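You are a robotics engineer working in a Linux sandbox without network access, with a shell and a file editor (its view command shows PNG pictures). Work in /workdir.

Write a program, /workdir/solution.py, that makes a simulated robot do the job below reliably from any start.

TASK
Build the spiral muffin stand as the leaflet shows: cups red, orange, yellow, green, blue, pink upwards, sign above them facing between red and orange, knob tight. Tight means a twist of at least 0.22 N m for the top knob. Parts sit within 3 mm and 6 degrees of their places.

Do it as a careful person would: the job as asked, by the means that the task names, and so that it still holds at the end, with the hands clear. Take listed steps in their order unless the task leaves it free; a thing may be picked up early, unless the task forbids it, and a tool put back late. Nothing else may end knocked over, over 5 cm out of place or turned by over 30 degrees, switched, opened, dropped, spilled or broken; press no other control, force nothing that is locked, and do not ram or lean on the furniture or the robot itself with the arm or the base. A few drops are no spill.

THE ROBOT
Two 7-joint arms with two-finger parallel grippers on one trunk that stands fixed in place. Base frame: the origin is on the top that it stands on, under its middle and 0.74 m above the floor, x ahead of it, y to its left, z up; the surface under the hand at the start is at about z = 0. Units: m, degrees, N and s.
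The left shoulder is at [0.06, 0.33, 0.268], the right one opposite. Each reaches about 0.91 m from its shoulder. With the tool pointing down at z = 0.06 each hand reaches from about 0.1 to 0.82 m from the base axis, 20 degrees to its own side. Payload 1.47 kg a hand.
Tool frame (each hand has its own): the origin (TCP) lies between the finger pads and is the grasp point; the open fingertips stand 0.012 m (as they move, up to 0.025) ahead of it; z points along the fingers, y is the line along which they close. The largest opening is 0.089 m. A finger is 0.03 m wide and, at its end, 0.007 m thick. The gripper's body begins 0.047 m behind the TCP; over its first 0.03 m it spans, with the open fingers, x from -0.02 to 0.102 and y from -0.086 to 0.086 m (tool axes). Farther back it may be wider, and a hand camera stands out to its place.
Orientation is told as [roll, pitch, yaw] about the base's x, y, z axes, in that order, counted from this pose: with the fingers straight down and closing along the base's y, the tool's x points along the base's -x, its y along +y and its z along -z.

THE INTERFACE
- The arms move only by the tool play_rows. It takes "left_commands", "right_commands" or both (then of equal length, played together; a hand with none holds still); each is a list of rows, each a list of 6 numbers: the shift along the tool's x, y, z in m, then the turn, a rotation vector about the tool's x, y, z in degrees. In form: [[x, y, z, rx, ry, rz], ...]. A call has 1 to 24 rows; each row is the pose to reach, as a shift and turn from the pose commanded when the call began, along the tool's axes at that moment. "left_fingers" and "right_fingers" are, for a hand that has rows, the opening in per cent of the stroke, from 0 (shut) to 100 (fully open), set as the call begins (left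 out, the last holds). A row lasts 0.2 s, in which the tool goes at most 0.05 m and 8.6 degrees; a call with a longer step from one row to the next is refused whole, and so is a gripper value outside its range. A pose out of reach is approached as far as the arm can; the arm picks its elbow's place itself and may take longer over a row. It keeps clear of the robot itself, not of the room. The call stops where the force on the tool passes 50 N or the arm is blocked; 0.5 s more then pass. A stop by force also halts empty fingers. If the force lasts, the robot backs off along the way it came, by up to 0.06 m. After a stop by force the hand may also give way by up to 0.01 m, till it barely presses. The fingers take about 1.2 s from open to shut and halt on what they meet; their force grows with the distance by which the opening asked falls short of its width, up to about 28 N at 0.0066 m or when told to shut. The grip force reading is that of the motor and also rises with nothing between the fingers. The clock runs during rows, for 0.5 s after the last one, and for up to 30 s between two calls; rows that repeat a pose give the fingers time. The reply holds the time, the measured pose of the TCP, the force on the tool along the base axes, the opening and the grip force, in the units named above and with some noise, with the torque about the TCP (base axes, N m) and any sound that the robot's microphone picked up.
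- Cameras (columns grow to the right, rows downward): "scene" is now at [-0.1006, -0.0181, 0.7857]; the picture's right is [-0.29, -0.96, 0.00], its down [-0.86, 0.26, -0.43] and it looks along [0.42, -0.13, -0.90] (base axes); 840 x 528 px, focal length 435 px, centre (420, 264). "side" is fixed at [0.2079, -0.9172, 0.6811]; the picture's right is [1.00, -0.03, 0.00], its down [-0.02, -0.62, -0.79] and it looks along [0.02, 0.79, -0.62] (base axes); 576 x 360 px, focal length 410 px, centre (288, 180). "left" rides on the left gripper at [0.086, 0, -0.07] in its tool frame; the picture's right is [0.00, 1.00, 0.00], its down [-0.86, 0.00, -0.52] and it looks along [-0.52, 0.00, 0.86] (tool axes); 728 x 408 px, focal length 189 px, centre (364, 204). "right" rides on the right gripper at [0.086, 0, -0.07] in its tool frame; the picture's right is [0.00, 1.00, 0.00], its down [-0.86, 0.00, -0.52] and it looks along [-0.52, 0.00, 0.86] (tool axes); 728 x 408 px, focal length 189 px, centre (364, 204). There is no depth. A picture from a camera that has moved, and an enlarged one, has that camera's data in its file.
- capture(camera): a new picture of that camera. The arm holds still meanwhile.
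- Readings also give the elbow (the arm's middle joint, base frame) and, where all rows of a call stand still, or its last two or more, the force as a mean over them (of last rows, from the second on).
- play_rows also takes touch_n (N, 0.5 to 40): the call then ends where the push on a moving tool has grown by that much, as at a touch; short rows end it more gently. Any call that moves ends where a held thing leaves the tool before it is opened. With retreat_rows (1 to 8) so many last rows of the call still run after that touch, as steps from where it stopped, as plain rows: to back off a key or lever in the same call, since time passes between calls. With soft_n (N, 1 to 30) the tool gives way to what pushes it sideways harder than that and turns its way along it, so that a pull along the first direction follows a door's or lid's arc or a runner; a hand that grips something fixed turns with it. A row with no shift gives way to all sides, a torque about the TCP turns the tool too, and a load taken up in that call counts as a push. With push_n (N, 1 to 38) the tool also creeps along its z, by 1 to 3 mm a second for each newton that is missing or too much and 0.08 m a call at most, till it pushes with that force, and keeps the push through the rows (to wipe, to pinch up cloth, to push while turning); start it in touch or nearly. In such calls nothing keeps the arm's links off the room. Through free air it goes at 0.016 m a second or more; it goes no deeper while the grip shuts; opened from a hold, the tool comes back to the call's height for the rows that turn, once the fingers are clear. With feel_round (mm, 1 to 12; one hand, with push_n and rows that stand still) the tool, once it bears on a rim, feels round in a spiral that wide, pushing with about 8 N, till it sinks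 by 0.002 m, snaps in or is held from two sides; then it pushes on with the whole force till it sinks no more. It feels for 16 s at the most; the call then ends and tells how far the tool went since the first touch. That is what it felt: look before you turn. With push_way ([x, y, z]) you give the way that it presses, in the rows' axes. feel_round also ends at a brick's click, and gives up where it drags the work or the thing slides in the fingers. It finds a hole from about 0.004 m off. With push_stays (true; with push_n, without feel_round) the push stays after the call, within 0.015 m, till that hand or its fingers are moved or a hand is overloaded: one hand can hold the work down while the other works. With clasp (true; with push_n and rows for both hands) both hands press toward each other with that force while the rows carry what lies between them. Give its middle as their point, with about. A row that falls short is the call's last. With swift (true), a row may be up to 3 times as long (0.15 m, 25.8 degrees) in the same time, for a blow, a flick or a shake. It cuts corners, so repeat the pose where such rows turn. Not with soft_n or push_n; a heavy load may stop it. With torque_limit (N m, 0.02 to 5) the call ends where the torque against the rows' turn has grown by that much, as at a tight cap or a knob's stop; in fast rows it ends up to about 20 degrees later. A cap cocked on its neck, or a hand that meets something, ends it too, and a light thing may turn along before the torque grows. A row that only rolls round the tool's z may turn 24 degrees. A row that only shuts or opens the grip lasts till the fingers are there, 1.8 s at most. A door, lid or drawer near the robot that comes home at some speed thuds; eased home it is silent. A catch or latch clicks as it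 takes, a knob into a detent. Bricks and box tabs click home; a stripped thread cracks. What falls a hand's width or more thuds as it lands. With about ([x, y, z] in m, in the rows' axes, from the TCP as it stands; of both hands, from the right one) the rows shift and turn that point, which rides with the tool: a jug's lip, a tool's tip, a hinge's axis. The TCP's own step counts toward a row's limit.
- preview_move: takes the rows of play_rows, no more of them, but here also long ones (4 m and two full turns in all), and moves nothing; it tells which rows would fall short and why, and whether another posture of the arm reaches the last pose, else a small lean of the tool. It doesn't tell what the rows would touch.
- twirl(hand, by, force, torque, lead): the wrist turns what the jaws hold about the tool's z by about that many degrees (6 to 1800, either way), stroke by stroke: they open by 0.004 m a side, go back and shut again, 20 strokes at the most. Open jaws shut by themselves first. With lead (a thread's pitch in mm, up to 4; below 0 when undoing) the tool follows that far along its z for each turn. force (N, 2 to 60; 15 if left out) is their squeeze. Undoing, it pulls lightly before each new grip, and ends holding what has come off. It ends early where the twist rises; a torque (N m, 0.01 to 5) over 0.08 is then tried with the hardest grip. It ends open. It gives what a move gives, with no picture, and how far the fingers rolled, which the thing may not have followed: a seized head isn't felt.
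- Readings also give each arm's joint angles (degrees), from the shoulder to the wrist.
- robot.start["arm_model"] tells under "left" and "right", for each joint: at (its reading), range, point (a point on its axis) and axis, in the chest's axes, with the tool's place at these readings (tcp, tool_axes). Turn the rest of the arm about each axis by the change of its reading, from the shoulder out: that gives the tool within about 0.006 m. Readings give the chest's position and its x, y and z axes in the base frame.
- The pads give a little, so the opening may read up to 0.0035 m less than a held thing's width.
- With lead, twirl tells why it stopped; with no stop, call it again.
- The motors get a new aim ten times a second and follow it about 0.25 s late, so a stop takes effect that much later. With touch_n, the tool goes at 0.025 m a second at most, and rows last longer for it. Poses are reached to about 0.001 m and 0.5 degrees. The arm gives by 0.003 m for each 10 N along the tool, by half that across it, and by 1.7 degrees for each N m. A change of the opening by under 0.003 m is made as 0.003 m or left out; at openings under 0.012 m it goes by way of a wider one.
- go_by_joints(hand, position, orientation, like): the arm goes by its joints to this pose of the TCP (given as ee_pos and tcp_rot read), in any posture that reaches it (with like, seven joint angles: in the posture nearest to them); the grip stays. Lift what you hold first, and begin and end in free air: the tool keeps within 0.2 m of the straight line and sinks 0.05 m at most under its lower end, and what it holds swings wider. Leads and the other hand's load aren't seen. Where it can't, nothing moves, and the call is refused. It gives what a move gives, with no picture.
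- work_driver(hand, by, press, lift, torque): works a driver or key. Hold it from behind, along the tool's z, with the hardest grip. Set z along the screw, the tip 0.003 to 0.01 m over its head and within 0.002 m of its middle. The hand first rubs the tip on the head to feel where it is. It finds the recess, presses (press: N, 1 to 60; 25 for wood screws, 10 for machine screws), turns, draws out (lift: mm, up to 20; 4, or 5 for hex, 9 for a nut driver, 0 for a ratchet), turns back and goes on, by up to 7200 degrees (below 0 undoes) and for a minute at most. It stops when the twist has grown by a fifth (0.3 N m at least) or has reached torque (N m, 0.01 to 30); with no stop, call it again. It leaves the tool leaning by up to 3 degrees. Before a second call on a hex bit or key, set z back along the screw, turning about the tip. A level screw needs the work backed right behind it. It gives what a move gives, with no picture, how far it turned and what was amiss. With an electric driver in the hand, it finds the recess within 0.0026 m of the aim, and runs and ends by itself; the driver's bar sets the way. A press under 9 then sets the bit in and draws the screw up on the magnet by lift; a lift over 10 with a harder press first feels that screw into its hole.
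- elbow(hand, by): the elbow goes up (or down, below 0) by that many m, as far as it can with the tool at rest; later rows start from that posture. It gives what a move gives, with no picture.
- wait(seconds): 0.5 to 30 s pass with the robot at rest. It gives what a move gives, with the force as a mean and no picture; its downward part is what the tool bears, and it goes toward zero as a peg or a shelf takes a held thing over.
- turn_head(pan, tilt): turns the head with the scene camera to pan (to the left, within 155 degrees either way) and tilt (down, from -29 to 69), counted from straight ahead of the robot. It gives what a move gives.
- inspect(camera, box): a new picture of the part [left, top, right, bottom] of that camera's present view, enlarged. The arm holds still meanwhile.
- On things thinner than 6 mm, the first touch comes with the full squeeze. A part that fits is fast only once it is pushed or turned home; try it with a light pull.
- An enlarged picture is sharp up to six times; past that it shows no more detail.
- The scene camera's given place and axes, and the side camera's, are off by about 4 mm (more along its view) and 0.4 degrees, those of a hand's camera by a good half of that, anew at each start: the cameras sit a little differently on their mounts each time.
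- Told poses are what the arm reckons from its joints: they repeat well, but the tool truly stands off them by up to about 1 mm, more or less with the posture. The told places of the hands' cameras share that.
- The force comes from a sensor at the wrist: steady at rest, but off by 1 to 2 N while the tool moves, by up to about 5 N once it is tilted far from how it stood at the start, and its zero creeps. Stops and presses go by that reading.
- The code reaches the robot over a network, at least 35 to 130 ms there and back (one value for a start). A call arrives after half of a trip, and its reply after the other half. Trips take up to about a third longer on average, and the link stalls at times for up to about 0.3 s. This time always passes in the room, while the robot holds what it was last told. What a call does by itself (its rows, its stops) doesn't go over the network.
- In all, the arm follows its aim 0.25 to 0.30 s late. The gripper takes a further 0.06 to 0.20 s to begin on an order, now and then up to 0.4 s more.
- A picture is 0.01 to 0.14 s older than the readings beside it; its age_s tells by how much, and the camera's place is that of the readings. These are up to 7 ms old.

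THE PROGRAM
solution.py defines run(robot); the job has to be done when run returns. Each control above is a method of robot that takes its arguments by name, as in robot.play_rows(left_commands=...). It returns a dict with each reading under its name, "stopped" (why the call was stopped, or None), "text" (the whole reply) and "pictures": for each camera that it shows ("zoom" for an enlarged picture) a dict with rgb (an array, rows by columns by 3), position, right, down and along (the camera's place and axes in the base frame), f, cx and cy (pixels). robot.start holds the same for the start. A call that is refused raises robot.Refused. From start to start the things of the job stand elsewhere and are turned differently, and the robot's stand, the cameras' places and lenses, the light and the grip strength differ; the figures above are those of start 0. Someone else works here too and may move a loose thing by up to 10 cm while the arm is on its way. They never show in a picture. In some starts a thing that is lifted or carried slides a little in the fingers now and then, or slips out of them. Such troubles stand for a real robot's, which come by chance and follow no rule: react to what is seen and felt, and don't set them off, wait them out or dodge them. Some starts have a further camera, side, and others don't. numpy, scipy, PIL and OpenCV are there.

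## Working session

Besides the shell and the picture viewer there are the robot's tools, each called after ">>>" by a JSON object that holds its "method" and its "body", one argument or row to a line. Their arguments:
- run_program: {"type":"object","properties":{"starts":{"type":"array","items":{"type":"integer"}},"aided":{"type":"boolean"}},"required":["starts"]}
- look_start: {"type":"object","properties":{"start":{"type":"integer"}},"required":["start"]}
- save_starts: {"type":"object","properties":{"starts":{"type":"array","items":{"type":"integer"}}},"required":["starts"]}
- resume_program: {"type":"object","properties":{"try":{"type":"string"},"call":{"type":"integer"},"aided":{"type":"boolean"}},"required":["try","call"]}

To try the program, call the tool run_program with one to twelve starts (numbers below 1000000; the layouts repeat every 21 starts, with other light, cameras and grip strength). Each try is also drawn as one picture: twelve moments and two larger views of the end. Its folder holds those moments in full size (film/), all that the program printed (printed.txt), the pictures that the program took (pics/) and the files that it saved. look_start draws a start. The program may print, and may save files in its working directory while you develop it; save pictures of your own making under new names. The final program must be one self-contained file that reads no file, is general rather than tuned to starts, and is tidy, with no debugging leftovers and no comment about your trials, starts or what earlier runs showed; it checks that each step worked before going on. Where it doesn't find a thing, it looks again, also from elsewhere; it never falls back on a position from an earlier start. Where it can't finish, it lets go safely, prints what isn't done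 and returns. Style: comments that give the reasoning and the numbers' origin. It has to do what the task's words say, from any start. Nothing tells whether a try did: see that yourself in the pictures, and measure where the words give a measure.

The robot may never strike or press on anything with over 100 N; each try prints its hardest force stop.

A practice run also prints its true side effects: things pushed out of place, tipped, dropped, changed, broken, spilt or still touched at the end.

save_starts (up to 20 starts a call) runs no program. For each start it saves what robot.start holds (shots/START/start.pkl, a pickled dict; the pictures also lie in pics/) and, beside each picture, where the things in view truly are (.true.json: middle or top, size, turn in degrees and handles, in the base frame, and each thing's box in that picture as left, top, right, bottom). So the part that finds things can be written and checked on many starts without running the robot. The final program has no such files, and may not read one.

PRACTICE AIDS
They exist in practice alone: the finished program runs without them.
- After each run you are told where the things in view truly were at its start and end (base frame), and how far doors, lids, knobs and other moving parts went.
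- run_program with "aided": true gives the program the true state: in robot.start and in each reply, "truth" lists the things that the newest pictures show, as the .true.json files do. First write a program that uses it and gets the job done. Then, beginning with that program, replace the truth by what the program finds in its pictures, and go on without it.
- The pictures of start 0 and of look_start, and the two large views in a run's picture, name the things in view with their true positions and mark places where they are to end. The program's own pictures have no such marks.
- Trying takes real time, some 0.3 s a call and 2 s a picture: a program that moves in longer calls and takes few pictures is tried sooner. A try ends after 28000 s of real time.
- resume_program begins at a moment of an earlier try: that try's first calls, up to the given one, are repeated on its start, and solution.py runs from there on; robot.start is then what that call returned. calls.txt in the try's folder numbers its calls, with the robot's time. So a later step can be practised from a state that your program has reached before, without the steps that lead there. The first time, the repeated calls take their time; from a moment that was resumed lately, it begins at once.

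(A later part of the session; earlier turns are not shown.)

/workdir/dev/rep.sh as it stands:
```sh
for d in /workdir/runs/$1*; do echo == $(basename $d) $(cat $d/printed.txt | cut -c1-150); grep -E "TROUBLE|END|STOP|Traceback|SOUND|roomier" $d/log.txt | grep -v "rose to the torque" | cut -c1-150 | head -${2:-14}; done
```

>>> {"method": "run_program", "body": {
  "starts": [46,42,44,48,50,51,52,56,60,26,34,37]
}}

```text
start 46: the program ran to its end; ended at 1285 s after 849 calls; force stops 0; side effects: none; picture: runs/039_start46/film.png
truly, at the start (base frame, m): stand foot middle [0.287, 0.136, 0.122], turned -88.0 degrees; thick collar middle [0.192, 0.287, 0.009], turned -58.0 degrees; stand arm middle [0.127, -0.001, 0.013], turned 110.0 degrees; red muffin cup middle [0.303, -0.205, 0.014], turned -101.0 degrees; stand arm middle [0.457, 0.253, 0.013], turned 98.0 degrees; orange muffin cup middle [0.452, 0.419, 0.014], turned 89.0 degrees; stand arm middle [0.45, 0.109, 0.013], turned -20.0 degrees; yellow muffin cup middle [0.527, -0.187, 0.014], turned 62.0 degrees; stand arm middle [0.225, -0.078, 0.013], turned -50.0 degrees; green muffin cup middle [0.281, 0.281, 0.014], turned -54.0 degrees; stand arm middle [0.145, -0.205, 0.013], turned -108.0 degrees; blue muffin cup middle [0.223, -0.193, 0.014], turned -90.0 degrees; stand arm middle [0.091, 0.175, 0.013], turned 24.0 degrees; pink muffin cup middle [0.367, 0.414, 0.014], turned -72.0 degrees; name sign middle [0.506, -0.068, 0.013], turned -134.0 degrees; thin collar middle [0.435, 0.025, 0.004], turned -117.0 degrees
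truly, at the end (base frame, m): stand foot middle [0.287, 0.136, 0.122], turned -89.0 degrees; thick collar middle [0.287, 0.136, 0.031], turned 150.0 degrees; stand arm middle [0.322, 0.158, 0.13], turned 32.0 degrees; red muffin cup middle [0.213, 0.094, 0.061], turned 125.0 degrees; stand arm middle [0.25, 0.156, 0.182], turned 151.0 degrees; orange muffin cup middle [0.29, 0.051, 0.087], turned -164.0 degrees; stand arm middle [0.288, 0.095, 0.079], turned -88.0 degrees; yellow muffin cup middle [0.362, 0.097, 0.113], turned 48.0 degrees; stand arm middle [0.251, 0.116, 0.053], turned -150.0 degrees; green muffin cup middle [0.358, 0.181, 0.138], turned -66.0 degrees; stand arm middle [0.323, 0.117, 0.105], turned -28.0 degrees; blue muffin cup middle [0.284, 0.221, 0.164], turned -43.0 degrees; stand arm middle [0.285, 0.178, 0.156], turned 92.0 degrees; pink muffin cup middle [0.212, 0.177, 0.19], turned -116.0 degrees; name sign middle [0.286, 0.135, 0.208], turned -29.0 degrees; thin collar middle [0.287, 0.136, 0.224], turned -89.0 degrees
The muffin stand is built.

start 42: the program ran to its end; ended at 1213 s after 838 calls; force stops 0; side effects: none; picture: runs/039_start42/film.png
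truly, at the start (base frame, m): stand foot middle [0.276, -0.091, 0.122], turned -3.0 degrees; thick collar middle [0.065, -0.074, 0.009], turned -3.0 degrees; stand arm middle [0.418, 0.253, 0.013], turned 44.0 degrees; red muffin cup middle [0.216, -0.301, 0.014], turned -96.0 degrees; stand arm middle [0.141, 0.1, 0.013], turned 32.0 degrees; orange muffin cup middle [0.439, 0.074, 0.014], turned -65.0 degrees; stand arm middle [0.319, 0.068, 0.013], turned 173.0 degrees; yellow muffin cup middle [0.492, -0.334, 0.014], turned -85.0 degrees; stand arm middle [0.12, -0.455, 0.013], turned -148.0 degrees; green muffin cup middle [0.138, 0.212, 0.014], turned -113.0 degrees; stand arm middle [0.471, -0.162, 0.013], turned 110.0 degrees; blue muffin cup middle [0.238, -0.415, 0.014], turned -82.0 degrees; stand arm middle [0.309, -0.276, 0.013], turned -111.0 degrees; pink muffin cup middle [0.257, 0.162, 0.014], turned -94.0 degrees; name sign middle [0.386, -0.287, 0.013], turned -104.0 degrees; thin collar middle [0.25, 0.259, 0.004], turned 16.0 degrees
truly, at the end (base frame, m): stand foot middle [0.276, -0.091, 0.122], turned -3.0 degrees; thick collar middle [0.276, -0.091, 0.031], turned 57.0 degrees; stand arm middle [0.234, -0.089, 0.13], turned 177.0 degrees; red muffin cup middle [0.361, -0.094, 0.061], turned -100.0 degrees; stand arm middle [0.298, -0.056, 0.079], turned 57.0 degrees; orange muffin cup middle [0.321, -0.019, 0.087], turned -99.0 degrees; stand arm middle [0.256, -0.054, 0.104], turned 117.0 degrees; yellow muffin cup middle [0.236, -0.015, 0.112], turned 17.0 degrees; stand arm middle [0.295, -0.128, 0.182], turned -63.0 degrees; green muffin cup middle [0.191, -0.087, 0.138], turned 50.0 degrees; stand arm middle [0.317, -0.093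, 0.053], turned -3.0 degrees; blue muffin cup middle [0.23, -0.162, 0.164], turned -144.0 degrees; stand arm middle [0.253, -0.126, 0.156], turned -123.0 degrees; pink muffin cup middle [0.315, -0.166, 0.19], turned -158.0 degrees; name sign middle [0.277, -0.09, 0.208], turned 117.0 degrees; thin collar middle [0.276, -0.09, 0.224], turned -3.0 degrees
The muffin stand is built.

start 44: the program ran to its end; ended at 1321 s after 861 calls; force stops 0; side effects: none; picture: runs/039_start44/film.png
truly, at the start (base frame, m): stand foot middle [0.267, -0.195, 0.122], turned -94.0 degrees; thick collar middle [0.521, -0.289, 0.009], turned 164.0 degrees; stand arm middle [0.076, 0.095, 0.013], turned 159.0 degrees; red muffin cup middle [0.311, -0.532, 0.014], turned -86.0 degrees; stand arm middle [0.286, -0.025, 0.013], turned -106.0 degrees; orange muffin cup middle [0.456, 0.045, 0.014], turned -71.0 degrees; stand arm middle [0.24, 0.185, 0.013], turned -178.0 degrees; yellow muffin cup middle [0.519, -0.416, 0.014], turned -37.0 degrees; stand arm middle [0.208, -0.383, 0.013], turned -160.0 degrees; green muffin cup middle [0.203, 0.041, 0.014], turned -106.0 degrees; stand arm middle [0.083, -0.197, 0.013], turned 134.0 degrees; blue muffin cup middle [0.086, -0.468, 0.014], turned -110.0 degrees; stand arm middle [0.459, -0.15, 0.013], turned 117.0 degrees; pink muffin cup middle [0.358, 0.128, 0.014], turned -104.0 degrees; name sign middle [0.339, -0.37, 0.013], turned -64.0 degrees; thin collar middle [0.353, -0.046, 0.004], turned 100.0 degrees
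truly, at the end (base frame, m): stand foot middle [0.267, -0.195, 0.122], turned -94.0 degrees; thick collar middle [0.268, -0.194, 0.031], turned -155.0 degrees; stand arm middle [0.233, -0.172, 0.13], turned 146.0 degrees; red muffin cup middle [0.338, -0.241, 0.061], turned -151.0 degrees; stand arm middle [0.302, -0.217, 0.053], turned -33.0 degrees; orange muffin cup middle [0.343, -0.157, 0.087], turned -89.0 degrees; stand arm middle [0.304, -0.176, 0.079], turned 27.0 degrees; yellow muffin cup middle [0.273, -0.11, 0.113], turned 19.0 degrees; stand arm middle [0.23, -0.213, 0.156], turned -154.0 degrees; green muffin cup middle [0.197, -0.148, 0.138], turned -78.0 degrees; stand arm middle [0.265, -0.236, 0.182], turned -94.0 degrees; blue muffin cup middle [0.191, -0.232, 0.164], turned 67.0 degrees; stand arm middle [0.27, -0.153, 0.105], turned 86.0 degrees; pink muffin cup middle [0.262, -0.279, 0.19], turned -109.0 degrees; name sign middle [0.269, -0.194, 0.208], turned 86.0 degrees; thin collar middle [0.268, -0.194, 0.224], turned 86.0 degrees
The muffin stand is built.

start 48: the program ran to its end; ended at 1600 s after 1021 calls; force stops 0; side effects: none; picture: runs/039_start48/film.png
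truly, at the start (base frame, m): stand foot middle [0.229, 0.098, 0.122], turned 175.0 degrees; thick collar middle [0.053, 0.217, 0.009], turned 4.0 degrees; stand arm middle [0.254, 0.242, 0.013], turned 175.0 degrees; red muffin cup middle [0.309, -0.19, 0.014], turned -101.0 degrees; stand arm middle [0.488, 0.256, 0.013], turned -49.0 degrees; orange muffin cup middle [0.439, 0.41, 0.014], turned 70.0 degrees; stand arm middle [0.395, 0.238, 0.013], turned 90.0 degrees; yellow muffin cup middle [0.417, -0.26, 0.014], turned 61.0 degrees; stand arm middle [0.144, -0.07, 0.013], turned 140.0 degrees; green muffin cup middle [0.18, 0.391, 0.014], turned -60.0 degrees; stand arm middle [0.111, -0.198, 0.013], turned -149.0 degrees; blue muffin cup middle [0.222, -0.182, 0.014], turned -104.0 degrees; stand arm middle [0.292, -0.056, 0.013], turned 148.0 degrees; pink muffin cup middle [0.328, 0.423, 0.014], turned 99.0 degrees; name sign middle [0.427, -0.127, 0.013], turned -101.0 degrees; thin collar middle [0.427, 0.041, 0.004], turned 104.0 degrees
truly, at the end (base frame, m): stand foot middle [0.23, 0.098, 0.122], turned 175.0 degrees; thick collar middle [0.23, 0.098, 0.031], turned 115.0 degrees; stand arm middle [0.206, 0.064, 0.053], turned -125.0 degrees; red muffin cup middle [0.181, 0.029, 0.061], turned 133.0 degrees; stand arm middle [0.253, 0.132, 0.13], turned 55.0 degrees; orange muffin cup middle [0.265, 0.021, 0.087], turned 5.0 degrees; stand arm middle [0.271, 0.095, 0.105], turned -5.0 degrees; yellow muffin cup middle [0.314, 0.091, 0.113], turned -4.0 degrees; stand arm middle [0.212, 0.136, 0.156], turned 115.0 degrees; green muffin cup middle [0.278, 0.168, 0.138], turned -65.0 degrees; stand arm middle [0.188, 0.101, 0.182], turned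 175.0 degrees; blue muffin cup middle [0.194, 0.175, 0.164], turned 161.0 degrees; stand arm middle [0.247, 0.061, 0.079], turned -65.0 degrees; pink muffin cup middle [0.145, 0.105, 0.19], turned 3.0 degrees; name sign middle [0.23, 0.096, 0.208], turned -5.0 degrees; thin collar middle [0.23, 0.098, 0.225], turned 115.0 degrees
The muffin stand is built.

start 50: the program ran to its end; ended at 698 s after 430 calls; force stops 0; side effects: none; picture: runs/039_start50/film.png
truly, at the start (base frame, m): stand foot middle [0.29, -0.1, 0.122], turned -90.0 degrees; thick collar middle [0.41, 0.077, 0.009], turned 101.0 degrees; stand arm middle [0.269, 0.088, 0.013], turned 117.0 degrees; red muffin cup middle [0.312, -0.403, 0.014], turned 0.0 degrees; stand arm middle [0.446, -0.038, 0.013], turned -104.0 degrees; orange muffin cup middle [0.443, 0.22, 0.014], turned -17.0 degrees; stand arm middle [0.05, 0.116, 0.013], turned -147.0 degrees; yellow muffin cup middle [0.41, -0.42, 0.014], turned -99.0 degrees; stand arm middle [0.087, -0.496, 0.013], turned -30.0 degrees; green muffin cup middle [0.182, 0.209, 0.014], turned -71.0 degrees; stand arm middle [0.201, -0.277, 0.013], turned -95.0 degrees; blue muffin cup middle [0.223, -0.411, 0.014], turned -98.0 degrees; stand arm middle [0.288, -0.277, 0.013], turned -72.0 degrees; pink muffin cup middle [0.325, 0.205, 0.014], turned -97.0 degrees; name sign middle [0.448, -0.296, 0.013], turned -91.0 degrees; thin collar middle [0.168, -0.158, 0.004], turned 62.0 degrees
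truly, at the end (base frame, m): stand foot middle [0.29, -0.1, 0.122], turned -90.0 degrees; thick collar middle [0.29, -0.1, 0.031], turned 90.0 degrees; stand arm middle [0.326, -0.079, 0.079], turned 30.0 degrees; red muffin cup middle [0.312, -0.403, 0.014], turned 0.0 degrees; stand arm middle [0.29, -0.059, 0.104], turned 90.0 degrees; orange muffin cup middle [0.443, 0.22, 0.014], turned -17.0 degrees; stand arm middle [0.326, -0.121, 0.053], turned -30.0 degrees; yellow muffin cup middle [0.41, -0.42, 0.014], turned -99.0 degrees; stand arm middle [0.254, -0.079, 0.13], turned 150.0 degrees; green muffin cup middle [0.182, 0.209, 0.014], turned -71.0 degrees; stand arm middle [0.238, -0.24, 0.013], turned -103.0 degrees; blue muffin cup middle [0.223, -0.411, 0.014], turned -98.0 degrees; stand arm middle [0.288, -0.277, 0.013], turned -72.0 degrees; pink muffin cup middle [0.325, 0.205, 0.014], turned -97.0 degrees; name sign middle [0.448, -0.296, 0.013], turned -91.0 degrees; thin collar middle [0.168, -0.158, 0.004], turned 62.0 degrees
Gave up: no hand can take the arm to its place. Not done: arm, arm, red cup, orange cup, yellow cup, green cup, blue cup, pink cup, sign, thin collar, knob.

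start 51: the program ran to its end; ended at 1285 s after 839 calls; force stops 0; side effects: none; picture: runs/039_start51/film.png
truly, at the start (base frame, m): stand foot middle [0.285, -0.198, 0.122], turned -92.0 degrees; thick collar middle [0.32, 0.168, 0.009], turned 0.0 degrees; stand arm middle [0.207, -0.026, 0.013], turned 87.0 degrees; red muffin cup middle [0.308, -0.545, 0.014], turned -58.0 degrees; stand arm middle [0.08, 0.184, 0.013], turned -174.0 degrees; orange muffin cup middle [0.459, 0.05, 0.014], turned 62.0 degrees; stand arm middle [0.347, -0.042, 0.013], turned -138.0 degrees; yellow muffin cup middle [0.277, -0.4, 0.014], turned -98.0 degrees; stand arm middle [0.107, -0.066, 0.013], turned 107.0 degrees; green muffin cup middle [0.205, 0.087, 0.014], turned -66.0 degrees; stand arm middle [0.132, -0.191, 0.013], turned 135.0 degrees; blue muffin cup middle [0.129, -0.481, 0.014], turned -79.0 degrees; stand arm middle [0.158, -0.403, 0.013], turned 170.0 degrees; pink muffin cup middle [0.337, 0.06, 0.014], turned -90.0 degrees; name sign middle [0.46, -0.394, 0.013], turned -49.0 degrees; thin collar middle [0.462, -0.072, 0.004], turned -22.0 degrees
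truly, at the end (base frame, m): stand foot middle [0.285, -0.198, 0.122], turned -92.0 degrees; thick collar middle [0.285, -0.198, 0.031], turned -152.0 degrees; stand arm middle [0.321, -0.179, 0.079], turned 28.0 degrees; red muffin cup middle [0.356, -0.243, 0.061], turned -150.0 degrees; stand arm middle [0.249, -0.176, 0.13], turned 148.0 degrees; orange muffin cup middle [0.36, -0.158, 0.087], turned -71.0 degrees; stand arm middle [0.248, -0.217, 0.156], turned -153.0 degrees; yellow muffin cup middle [0.288, -0.113, 0.113], turned 5.0 degrees; stand arm middle [0.286, -0.157, 0.104], turned 88.0 degrees; green muffin cup middle [0.213, -0.153, 0.138], turned -8.0 degrees; stand arm middle [0.32, -0.22, 0.053], turned -32.0 degrees; blue muffin cup middle [0.21, -0.237, 0.164], turned -51.0 degrees; stand arm middle [0.283, -0.239, 0.182], turned -93.0 degrees; pink muffin cup middle [0.281, -0.283, 0.19], turned -138.0 degrees; name sign middle [0.287, -0.198, 0.208], turned 87.0 degrees; thin collar middle [0.285, -0.198, 0.224], turned -33.0 degrees
The muffin stand is built.

start 52: the program ran to its end; ended at 1424 s after 934 calls; force stops 0; side effects: none; picture: runs/039_start52/film.png
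truly, at the start (base frame, m): stand foot middle [0.259, 0.234, 0.122], turned -88.0 degrees; thick collar middle [0.298, 0.375, 0.009], turned -120.0 degrees; stand arm middle [0.15, 0.447, 0.013], turned -107.0 degrees; red muffin cup middle [0.308, -0.094, 0.014], turned -108.0 degrees; stand arm middle [0.429, 0.156, 0.013], turned 93.0 degrees; orange muffin cup middle [0.396, 0.436, 0.014], turned 105.0 degrees; stand arm middle [0.183, 0.565, 0.013], turned 166.0 degrees; yellow muffin cup middle [0.414, -0.12, 0.014], turned -71.0 degrees; stand arm middle [0.126, 0.058, 0.013], turned 18.0 degrees; green muffin cup middle [0.225, 0.492, 0.014], turned -90.0 degrees; stand arm middle [0.259, 0.031, 0.013], turned -110.0 degrees; blue muffin cup middle [0.173, -0.122, 0.014], turned -98.0 degrees; stand arm middle [0.609, 0.116, 0.013], turned -58.0 degrees; pink muffin cup middle [0.305, 0.506, 0.014], turned -88.0 degrees; name sign middle [0.445, -0.005, 0.013], turned -89.0 degrees; thin collar middle [0.379, 0.303, 0.004], turned -153.0 degrees
truly, at the end (base frame, m): stand foot middle [0.259, 0.234, 0.122], turned -88.0 degrees; thick collar middle [0.259, 0.234, 0.031], turned -90.0 degrees; stand arm middle [0.258, 0.275, 0.156], turned 92.0 degrees; red muffin cup middle [0.188, 0.187, 0.061], turned -91.0 degrees; stand arm middle [0.294, 0.257, 0.13], turned 33.0 degrees; orange muffin cup middle [0.264, 0.15, 0.087], turned 108.0 degrees; stand arm middle [0.296, 0.215, 0.104], turned -27.0 degrees; yellow muffin cup middle [0.335, 0.195, 0.113], turned -128.0 degrees; stand arm middle [0.223, 0.254, 0.182], turned 151.0 degrees; green muffin cup middle [0.331, 0.28, 0.138], turned -87.0 degrees; stand arm middle [0.224, 0.211, 0.053],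 turned -147.0 degrees; blue muffin cup middle [0.256, 0.319, 0.164], turned -38.0 degrees; stand arm middle [0.261, 0.193, 0.079], turned -87.0 degrees; pink muffin cup middle [0.184, 0.274, 0.19], turned -102.0 degrees; name sign middle [0.258, 0.232, 0.208], turned -29.0 degrees; thin collar middle [0.259, 0.233, 0.224], turned -149.0 degrees
The muffin stand is built.

start 56: the program ran to its end; ended at 1345 s after 917 calls; force stops 0; side effects: none; picture: runs/039_start56/film.png
truly, at the start (base frame, m): stand foot middle [0.289, -0.201, 0.122], turned -90.0 degrees; thick collar middle [0.431, 0.153, 0.009], turned 94.0 degrees; stand arm middle [0.116, -0.036, 0.013], turned 14.0 degrees; red muffin cup middle [0.321, -0.505, 0.014], turned -81.0 degrees; stand arm middle [0.168, -0.173, 0.013], turned 90.0 degrees; orange muffin cup middle [0.411, 0.068, 0.014], turned -117.0 degrees; stand arm middle [0.279, -0.033, 0.013], turned 68.0 degrees; yellow muffin cup middle [0.401, -0.509, 0.014], turned -92.0 degrees; stand arm middle [0.202, -0.398, 0.013], turned 150.0 degrees; green muffin cup middle [0.213, 0.134, 0.014], turned 71.0 degrees; stand arm middle [0.495, -0.482, 0.013], turned -52.0 degrees; blue muffin cup middle [0.083, -0.447, 0.014], turned -60.0 degrees; stand arm middle [0.323, -0.37, 0.013], turned -94.0 degrees; pink muffin cup middle [0.317, 0.134, 0.014], turned -109.0 degrees; name sign middle [0.467, -0.289, 0.013], turned -94.0 degrees; thin collar middle [0.467, -0.031, 0.004], turned -77.0 degrees
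truly, at the end (base frame, m): stand foot middle [0.289, -0.201, 0.122], turned -90.0 degrees; thick collar middle [0.289, -0.201, 0.031], turned -90.0 degrees; stand arm middle [0.253, -0.221, 0.182], turned -150.0 degrees; red muffin cup middle [0.289, -0.286, 0.061], turned -112.0 degrees; stand arm middle [0.325, -0.222, 0.079], turned -30.0 degrees; orange muffin cup middle [0.363, -0.243, 0.087], turned 76.0 degrees; stand arm middle [0.325, -0.18, 0.105], turned 30.0 degrees; yellow muffin cup middle [0.362, -0.158, 0.113], turned -151.0 degrees; stand arm middle [0.289, -0.159, 0.13], turned 90.0 degrees; green muffin cup middle [0.289, -0.116, 0.138], turned 147.0 degrees; stand arm middle [0.289, -0.243, 0.053], turned -90.0 degrees; blue muffin cup middle [0.215, -0.158, 0.164], turned 120.0 degrees; stand arm middle [0.253, -0.18, 0.156], turned 150.0 degrees; pink muffin cup middle [0.216, -0.243, 0.19], turned -140.0 degrees; name sign middle [0.29, -0.202, 0.208], turned 30.0 degrees; thin collar middle [0.29, -0.201, 0.224], turned -31.0 degrees
The muffin stand is built.

start 60: the program ran to its end; ended at 565 s after 294 calls; force stops 0; side effects: none; picture: runs/039_start60/film.png
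truly, at the start (base frame, m): stand foot middle [0.29, 0.0, 0.122], turned -90.0 degrees; thick collar middle [0.129, -0.071, 0.009], turned 46.0 degrees; stand arm middle [0.127, 0.217, 0.013], turned 48.0 degrees; red muffin cup middle [0.314, -0.347, 0.014], turned -93.0 degrees; stand arm middle [0.238, 0.173, 0.013], turned 71.0 degrees; orange muffin cup middle [0.413, 0.309, 0.014], turned 91.0 degrees; stand arm middle [0.344, 0.167, 0.013], turned 110.0 degrees; yellow muffin cup middle [0.485, -0.271, 0.014], turned -80.0 degrees; stand arm middle [0.101, 0.028, 0.013], turned 76.0 degrees; green muffin cup middle [0.196, 0.32, 0.014], turned -93.0 degrees; stand arm middle [0.471, -0.052, 0.013], turned -179.0 degrees; blue muffin cup middle [0.159, -0.232, 0.014], turned -96.0 degrees; stand arm middle [0.249, -0.167, 0.013], turned -77.0 degrees; pink muffin cup middle [0.327, 0.334, 0.014], turned -84.0 degrees; name sign middle [0.409, -0.177, 0.013], turned -86.0 degrees; thin collar middle [0.17, 0.032, 0.004], turned -159.0 degrees
truly, at the end (base frame, m): stand foot middle [0.29, 0.0, 0.122], turned -90.0 degrees; thick collar middle [0.129, -0.071, 0.009], turned 46.0 degrees; stand arm middle [0.127, 0.217, 0.013], turned 48.0 degrees; red muffin cup middle [0.314, -0.347, 0.014], turned -93.0 degrees; stand arm middle [0.238, 0.173, 0.013], turned 71.0 degrees; orange muffin cup middle [0.413, 0.309, 0.014], turned 91.0 degrees; stand arm middle [0.344, 0.167, 0.013], turned 110.0 degrees; yellow muffin cup middle [0.485, -0.271, 0.014], turned -80.0 degrees; stand arm middle [0.101, 0.028, 0.013], turned 76.0 degrees; green muffin cup middle [0.196, 0.32, 0.014], turned -93.0 degrees; stand arm middle [0.471, -0.052, 0.013], turned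 -179.0 degrees; blue muffin cup middle [0.159, -0.232, 0.014], turned -96.0 degrees; stand arm middle [0.249, -0.167, 0.013], turned -77.0 degrees; pink muffin cup middle [0.327, 0.334, 0.014], turned -84.0 degrees; name sign middle [0.409, -0.177, 0.013], turned -86.0 degrees; thin collar middle [0.17, 0.032, 0.004], turned -159.0 degrees
Gave up: the thick collar is not where it was seen. Not done: thick collar, arm, arm, arm, arm, arm, arm, red cup, orange cup, yellow cup, green cup, blue cup, pink cup, sign, thin collar, knob.

start 26: the program ran to its end; ended at 1277 s after 851 calls; force stops 0; side effects: none; picture: runs/039_start26/film.png
truly, at the start (base frame, m): stand foot middle [0.261, -0.014, 0.122], turned -93.0 degrees; thick collar middle [0.052, 0.131, 0.009], turned -134.0 degrees; stand arm middle [0.039, 0.233, 0.013], turned -179.0 degrees; red muffin cup middle [0.195, -0.189, 0.014], turned -123.0 degrees; stand arm middle [0.146, 0.157, 0.013], turned 75.0 degrees; orange muffin cup middle [0.421, 0.346, 0.014], turned 179.0 degrees; stand arm middle [0.338, 0.181, 0.013], turned 108.0 degrees; yellow muffin cup middle [0.496, -0.167, 0.014], turned 156.0 degrees; stand arm middle [0.536, -0.047, 0.013], turned 73.0 degrees; green muffin cup middle [0.233, 0.313, 0.014], turned -89.0 degrees; stand arm middle [0.121, -0.187, 0.013], turned 88.0 degrees; blue muffin cup middle [0.183, -0.296, 0.014], turned -96.0 degrees; stand arm middle [0.425, 0.048, 0.013], turned -34.0 degrees; pink muffin cup middle [0.33, 0.288, 0.014], turned -101.0 degrees; name sign middle [0.365, -0.165, 0.013], turned -101.0 degrees; thin collar middle [0.44, 0.224, 0.004], turned -101.0 degrees
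truly, at the end (base frame, m): stand foot middle [0.261, -0.014, 0.122], turned -93.0 degrees; thick collar middle [0.261, -0.014, 0.031], turned -34.0 degrees; stand arm middle [0.258, -0.055, 0.182], turned -93.0 degrees; red muffin cup middle [0.331, -0.06, 0.061], turned -111.0 degrees; stand arm middle [0.297, 0.005, 0.079], turned 27.0 degrees; orange muffin cup middle [0.336, 0.025, 0.087], turned -63.0 degrees; stand arm middle [0.263, 0.028, 0.105], turned 87.0 degrees; yellow muffin cup middle [0.265, 0.072, 0.113], turned -146.0 degrees; stand arm middle [0.226, 0.009, 0.13], turned 147.0 degrees; green muffin cup middle [0.19, 0.033, 0.138], turned -122.0 degrees; stand arm middle [0.223, -0.032, 0.156], turned -153.0 degrees; blue muffin cup middle [0.184, -0.052, 0.164], turned 96.0 degrees; stand arm middle [0.295, -0.036, 0.053], turned -34.0 degrees; pink muffin cup middle [0.255, -0.098, 0.19], turned -134.0 degrees; name sign middle [0.262, -0.014, 0.208], turned 87.0 degrees; thin collar middle [0.261, -0.013, 0.224], turned -94.0 degrees
The muffin stand is built.

start 34: the program ran to its end; ended at 1338 s after 886 calls; force stops 0; side effects: none; picture: runs/039_start34/film.png
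truly, at the start (base frame, m): stand foot middle [0.285, -0.043, 0.122], turned -83.0 degrees; thick collar middle [0.115, -0.102, 0.009], turned -44.0 degrees; stand arm middle [0.418, 0.023, 0.013], turned 88.0 degrees; red muffin cup middle [0.305, -0.363, 0.014], turned -97.0 degrees; stand arm middle [0.173, 0.125, 0.013], turned 78.0 degrees; orange muffin cup middle [0.476, 0.144, 0.014], turned -75.0 degrees; stand arm middle [0.366, 0.139, 0.013], turned -2.0 degrees; yellow muffin cup middle [0.457, -0.292, 0.014], turned -108.0 degrees; stand arm middle [0.029, -0.144, 0.013], turned 63.0 degrees; green muffin cup middle [0.205, 0.274, 0.014], turned -103.0 degrees; stand arm middle [0.491, -0.004, 0.013], turned -88.0 degrees; blue muffin cup middle [0.201, -0.338, 0.014], turned -86.0 degrees; stand arm middle [0.188, -0.221, 0.013], turned -93.0 degrees; pink muffin cup middle [0.39, 0.22, 0.014], turned -77.0 degrees; name sign middle [0.32, -0.218, 0.013], turned -56.0 degrees; thin collar middle [0.365, 0.325, 0.004], turned -108.0 degrees
truly, at the end (base frame, m): stand foot middle [0.285, -0.043, 0.122], turned -83.0 degrees; thick collar middle [0.285, -0.043, 0.031], turned 38.0 degrees; stand arm middle [0.252, -0.068, 0.156], turned -143.0 degrees; red muffin cup middle [0.365, -0.074, 0.061], turned 106.0 degrees; stand arm middle [0.324, -0.058, 0.053], turned -22.0 degrees; orange muffin cup middle [0.352, 0.01, 0.087], turned -168.0 degrees; stand arm middle [0.318, -0.017, 0.079], turned 38.0 degrees; yellow muffin cup middle [0.275, 0.042, 0.113], turned -40.0 degrees; stand arm middle [0.29, -0.084, 0.182], turned -83.0 degrees; green muffin cup middle [0.207, -0.01, 0.138], turned -171.0 degrees; stand arm middle [0.28, -0.002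, 0.104], turned 97.0 degrees; blue muffin cup middle [0.217, -0.093, 0.164], turned 94.0 degrees; stand arm middle [0.247, -0.027, 0.13], turned 157.0 degrees; pink muffin cup middle [0.295, -0.127, 0.19], turned -115.0 degrees; name sign middle [0.287, -0.042, 0.208], turned 97.0 degrees; thin collar middle [0.286, -0.042, 0.224], turned -143.0 degrees
The muffin stand is built.

start 37: the program ran to its end; ended at 1558 s after 1015 calls; force stops 0; side effects: none; picture: runs/039_start37/film.png
truly, at the start (base frame, m): stand foot middle [0.24, -0.221, 0.122], turned 87.0 degrees; thick collar middle [0.21, 0.032, 0.009], turned 96.0 degrees; stand arm middle [0.162, -0.064, 0.013], turned -132.0 degrees; red muffin cup middle [0.312, -0.506, 0.014], turned -77.0 degrees; stand arm middle [0.287, -0.051, 0.013], turned 63.0 degrees; orange muffin cup middle [0.472, 0.059, 0.014], turned 6.0 degrees; stand arm middle [0.383, -0.079, 0.013], turned 85.0 degrees; yellow muffin cup middle [0.472, -0.355, 0.014], turned -53.0 degrees; stand arm middle [0.494, -0.259, 0.013], turned -24.0 degrees; green muffin cup middle [0.12, 0.075, 0.014], turned 107.0 degrees; stand arm middle [0.111, -0.465, 0.013], turned -176.0 degrees; blue muffin cup middle [0.227, -0.521, 0.014], turned -102.0 degrees; stand arm middle [0.254, -0.384, 0.013], turned -156.0 degrees; pink muffin cup middle [0.282, 0.159, 0.014], turned 69.0 degrees; name sign middle [0.364, -0.395, 0.013], turned -71.0 degrees; thin collar middle [0.455, -0.106, 0.004], turned -23.0 degrees
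truly, at the end (base frame, m): stand foot middle [0.24, -0.221, 0.122], turned 87.0 degrees; thick collar middle [0.24, -0.221, 0.031], turned 146.0 degrees; stand arm middle [0.237, -0.263, 0.053], turned -94.0 degrees; red muffin cup middle [0.235, -0.306, 0.061], turned -96.0 degrees; stand arm middle [0.274, -0.244, 0.079], turned -34.0 degrees; orange muffin cup middle [0.311, -0.268, 0.087], turned -155.0 degrees; stand arm middle [0.277, -0.203, 0.105], turned 27.0 degrees; yellow muffin cup middle [0.316, -0.183, 0.113], turned 13.0 degrees; stand arm middle [0.203, -0.24, 0.182], turned -154.0 degrees; green muffin cup middle [0.245, -0.136, 0.138], turned 149.0 degrees; stand arm middle [0.242, -0.18, 0.13], turned 86.0 degrees; blue muffin cup middle [0.169, -0.174, 0.164], turned 0.0 degrees; stand arm middle [0.205, -0.198, 0.156], turned 147.0 degrees; pink muffin cup middle [0.164, -0.259, 0.19], turned -70.0 degrees; name sign middle [0.241, -0.223, 0.208], turned 26.0 degrees; thin collar middle [0.241, -0.221, 0.224], turned -94.0 degrees
The muffin stand is built.
```

```bash
cd /workdir; wc -l src/*.py; sh dev/rep.sh 039 | cut -c1-220
```

```text
    91 src/a_base.py
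    94 src/b_shape.py
   199 src/c_parts.py
   124 src/d_arm.py
   233 src/e_room.py
   124 src/f_view.py
   182 src/f_yfind.py
   116 src/g_rig.py
   207 src/h_eyes.py
   280 src/i_plan.py
   414 src/j_job.py
  2064 total
== 039_start26 The muffin stand is built.
1276.5 #851 END real 2288 s
== 039_start34 The muffin stand is built.
 395.6 #288 TROUBLE the arm sticks on the post
1337.5 #886 END real 2386 s
== 039_start37 The muffin stand is built.
 378.8 #274 TROUBLE the arm is not where it was seen
 421.6 #300 TROUBLE the arm is not where it was seen
 465.6 #324 TROUBLE the arm is not where it was seen
 519.6 #356 TROUBLE the fingers did not close on the arm
 942.8 #651    STOP play_rows stopped in row 4 (right hand): the held thing left the tool; the commanded pose is now the measured one
 942.8 #651 TROUBLE the yellow cup slipped out of the fingers
1557.7 #1015 END real 2717 s
== 039_start42 The muffin stand is built.
1212.5 #838 END real 2102 s
== 039_start44 The muffin stand is built.
 111.3 #82 TROUBLE the thick collar is not where it was seen
1320.8 #861 END real 2246 s
== 039_start46 The muffin stand is built.
1284.7 #849 END real 2595 s
== 039_start48 The muffin stand is built.
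 464.6 #328 TROUBLE the arm is not where it was seen
 582.1 #404    STOP play_rows stopped in row 4 (left hand): the held thing left the tool; the commanded pose is now the measured one
 582.1 #404 TROUBLE the arm slipped out of the fingers
1310.7 #904    STOP play_rows stopped in row 4 (right hand): the held thing left the tool; the commanded pose is now the measured one
1310.7 #904 TROUBLE the thin collar slipped out of the fingers
1600.4 #1021 END real 2699 s
== 039_start50 Gave up: no hand can take the arm to its place. Not done: arm, arm, red cup, orange cup, yellow cup, green cup, blue cup, pink cup, sign, thin collar,
 290.8 #216 TROUBLE the arm is not where it was seen
 453.7 #328 TROUBLE no hand can take the arm to its place
 472.7 #342 TROUBLE no hand can take the arm to its place
 507.2 #356 TROUBLE no hand can take the arm to its place
 540.2 #370 TROUBLE no hand can take the arm to its place
 571.9 #384 TROUBLE no hand can take the arm to its place
 606.3 #398 TROUBLE no hand can take the arm to its place
 640.2 #412 TROUBLE no hand can take the arm to its place
 675.1 #426 TROUBLE no hand can take the arm to its place
 698.1 #430 END real 1219 s
== 039_start51 The muffin stand is built.
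 117.5 #89 TROUBLE the thick collar is not where it was seen
 385.0 #260    STOP play_rows stopped in row 4 (right hand): the held thing left the tool; the commanded pose is now the measured one
 385.0 #260 TROUBLE the arm slipped out of the fingers
1285.4 #839 END real 2298 s
== 039_start52 The muffin stand is built.
 432.7 #298 TROUBLE the arm is not where it was seen
1423.7 #934 END real 2915 s
== 039_start56 The muffin stand is built.
 307.3 #227 TROUBLE the right hand can't get down to its place
1344.7 #917 END real 2274 s
== 039_start60 Gave up: the thick collar is not where it was seen. Not done: thick collar, arm, arm, arm, arm, arm, arm, red cup, orange cup, yellow cup, green cup,
 104.9 #81 TROUBLE the thick collar is not where it was seen
 168.9 #110 TROUBLE the thick collar is not where it was seen
 223.6 #136 TROUBLE the thick collar is not where it was seen
 291.6 #167 TROUBLE the thick collar is not where it was seen
 352.4 #195 TROUBLE the thick collar is not where it was seen
 419.1 #226 TROUBLE the thick collar is not where it was seen
 483.4 #254 TROUBLE the thick collar is not where it was seen
 554.7 #287 TROUBLE the thick collar is not where it was seen
 565.3 #294 END real 1271 s
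```

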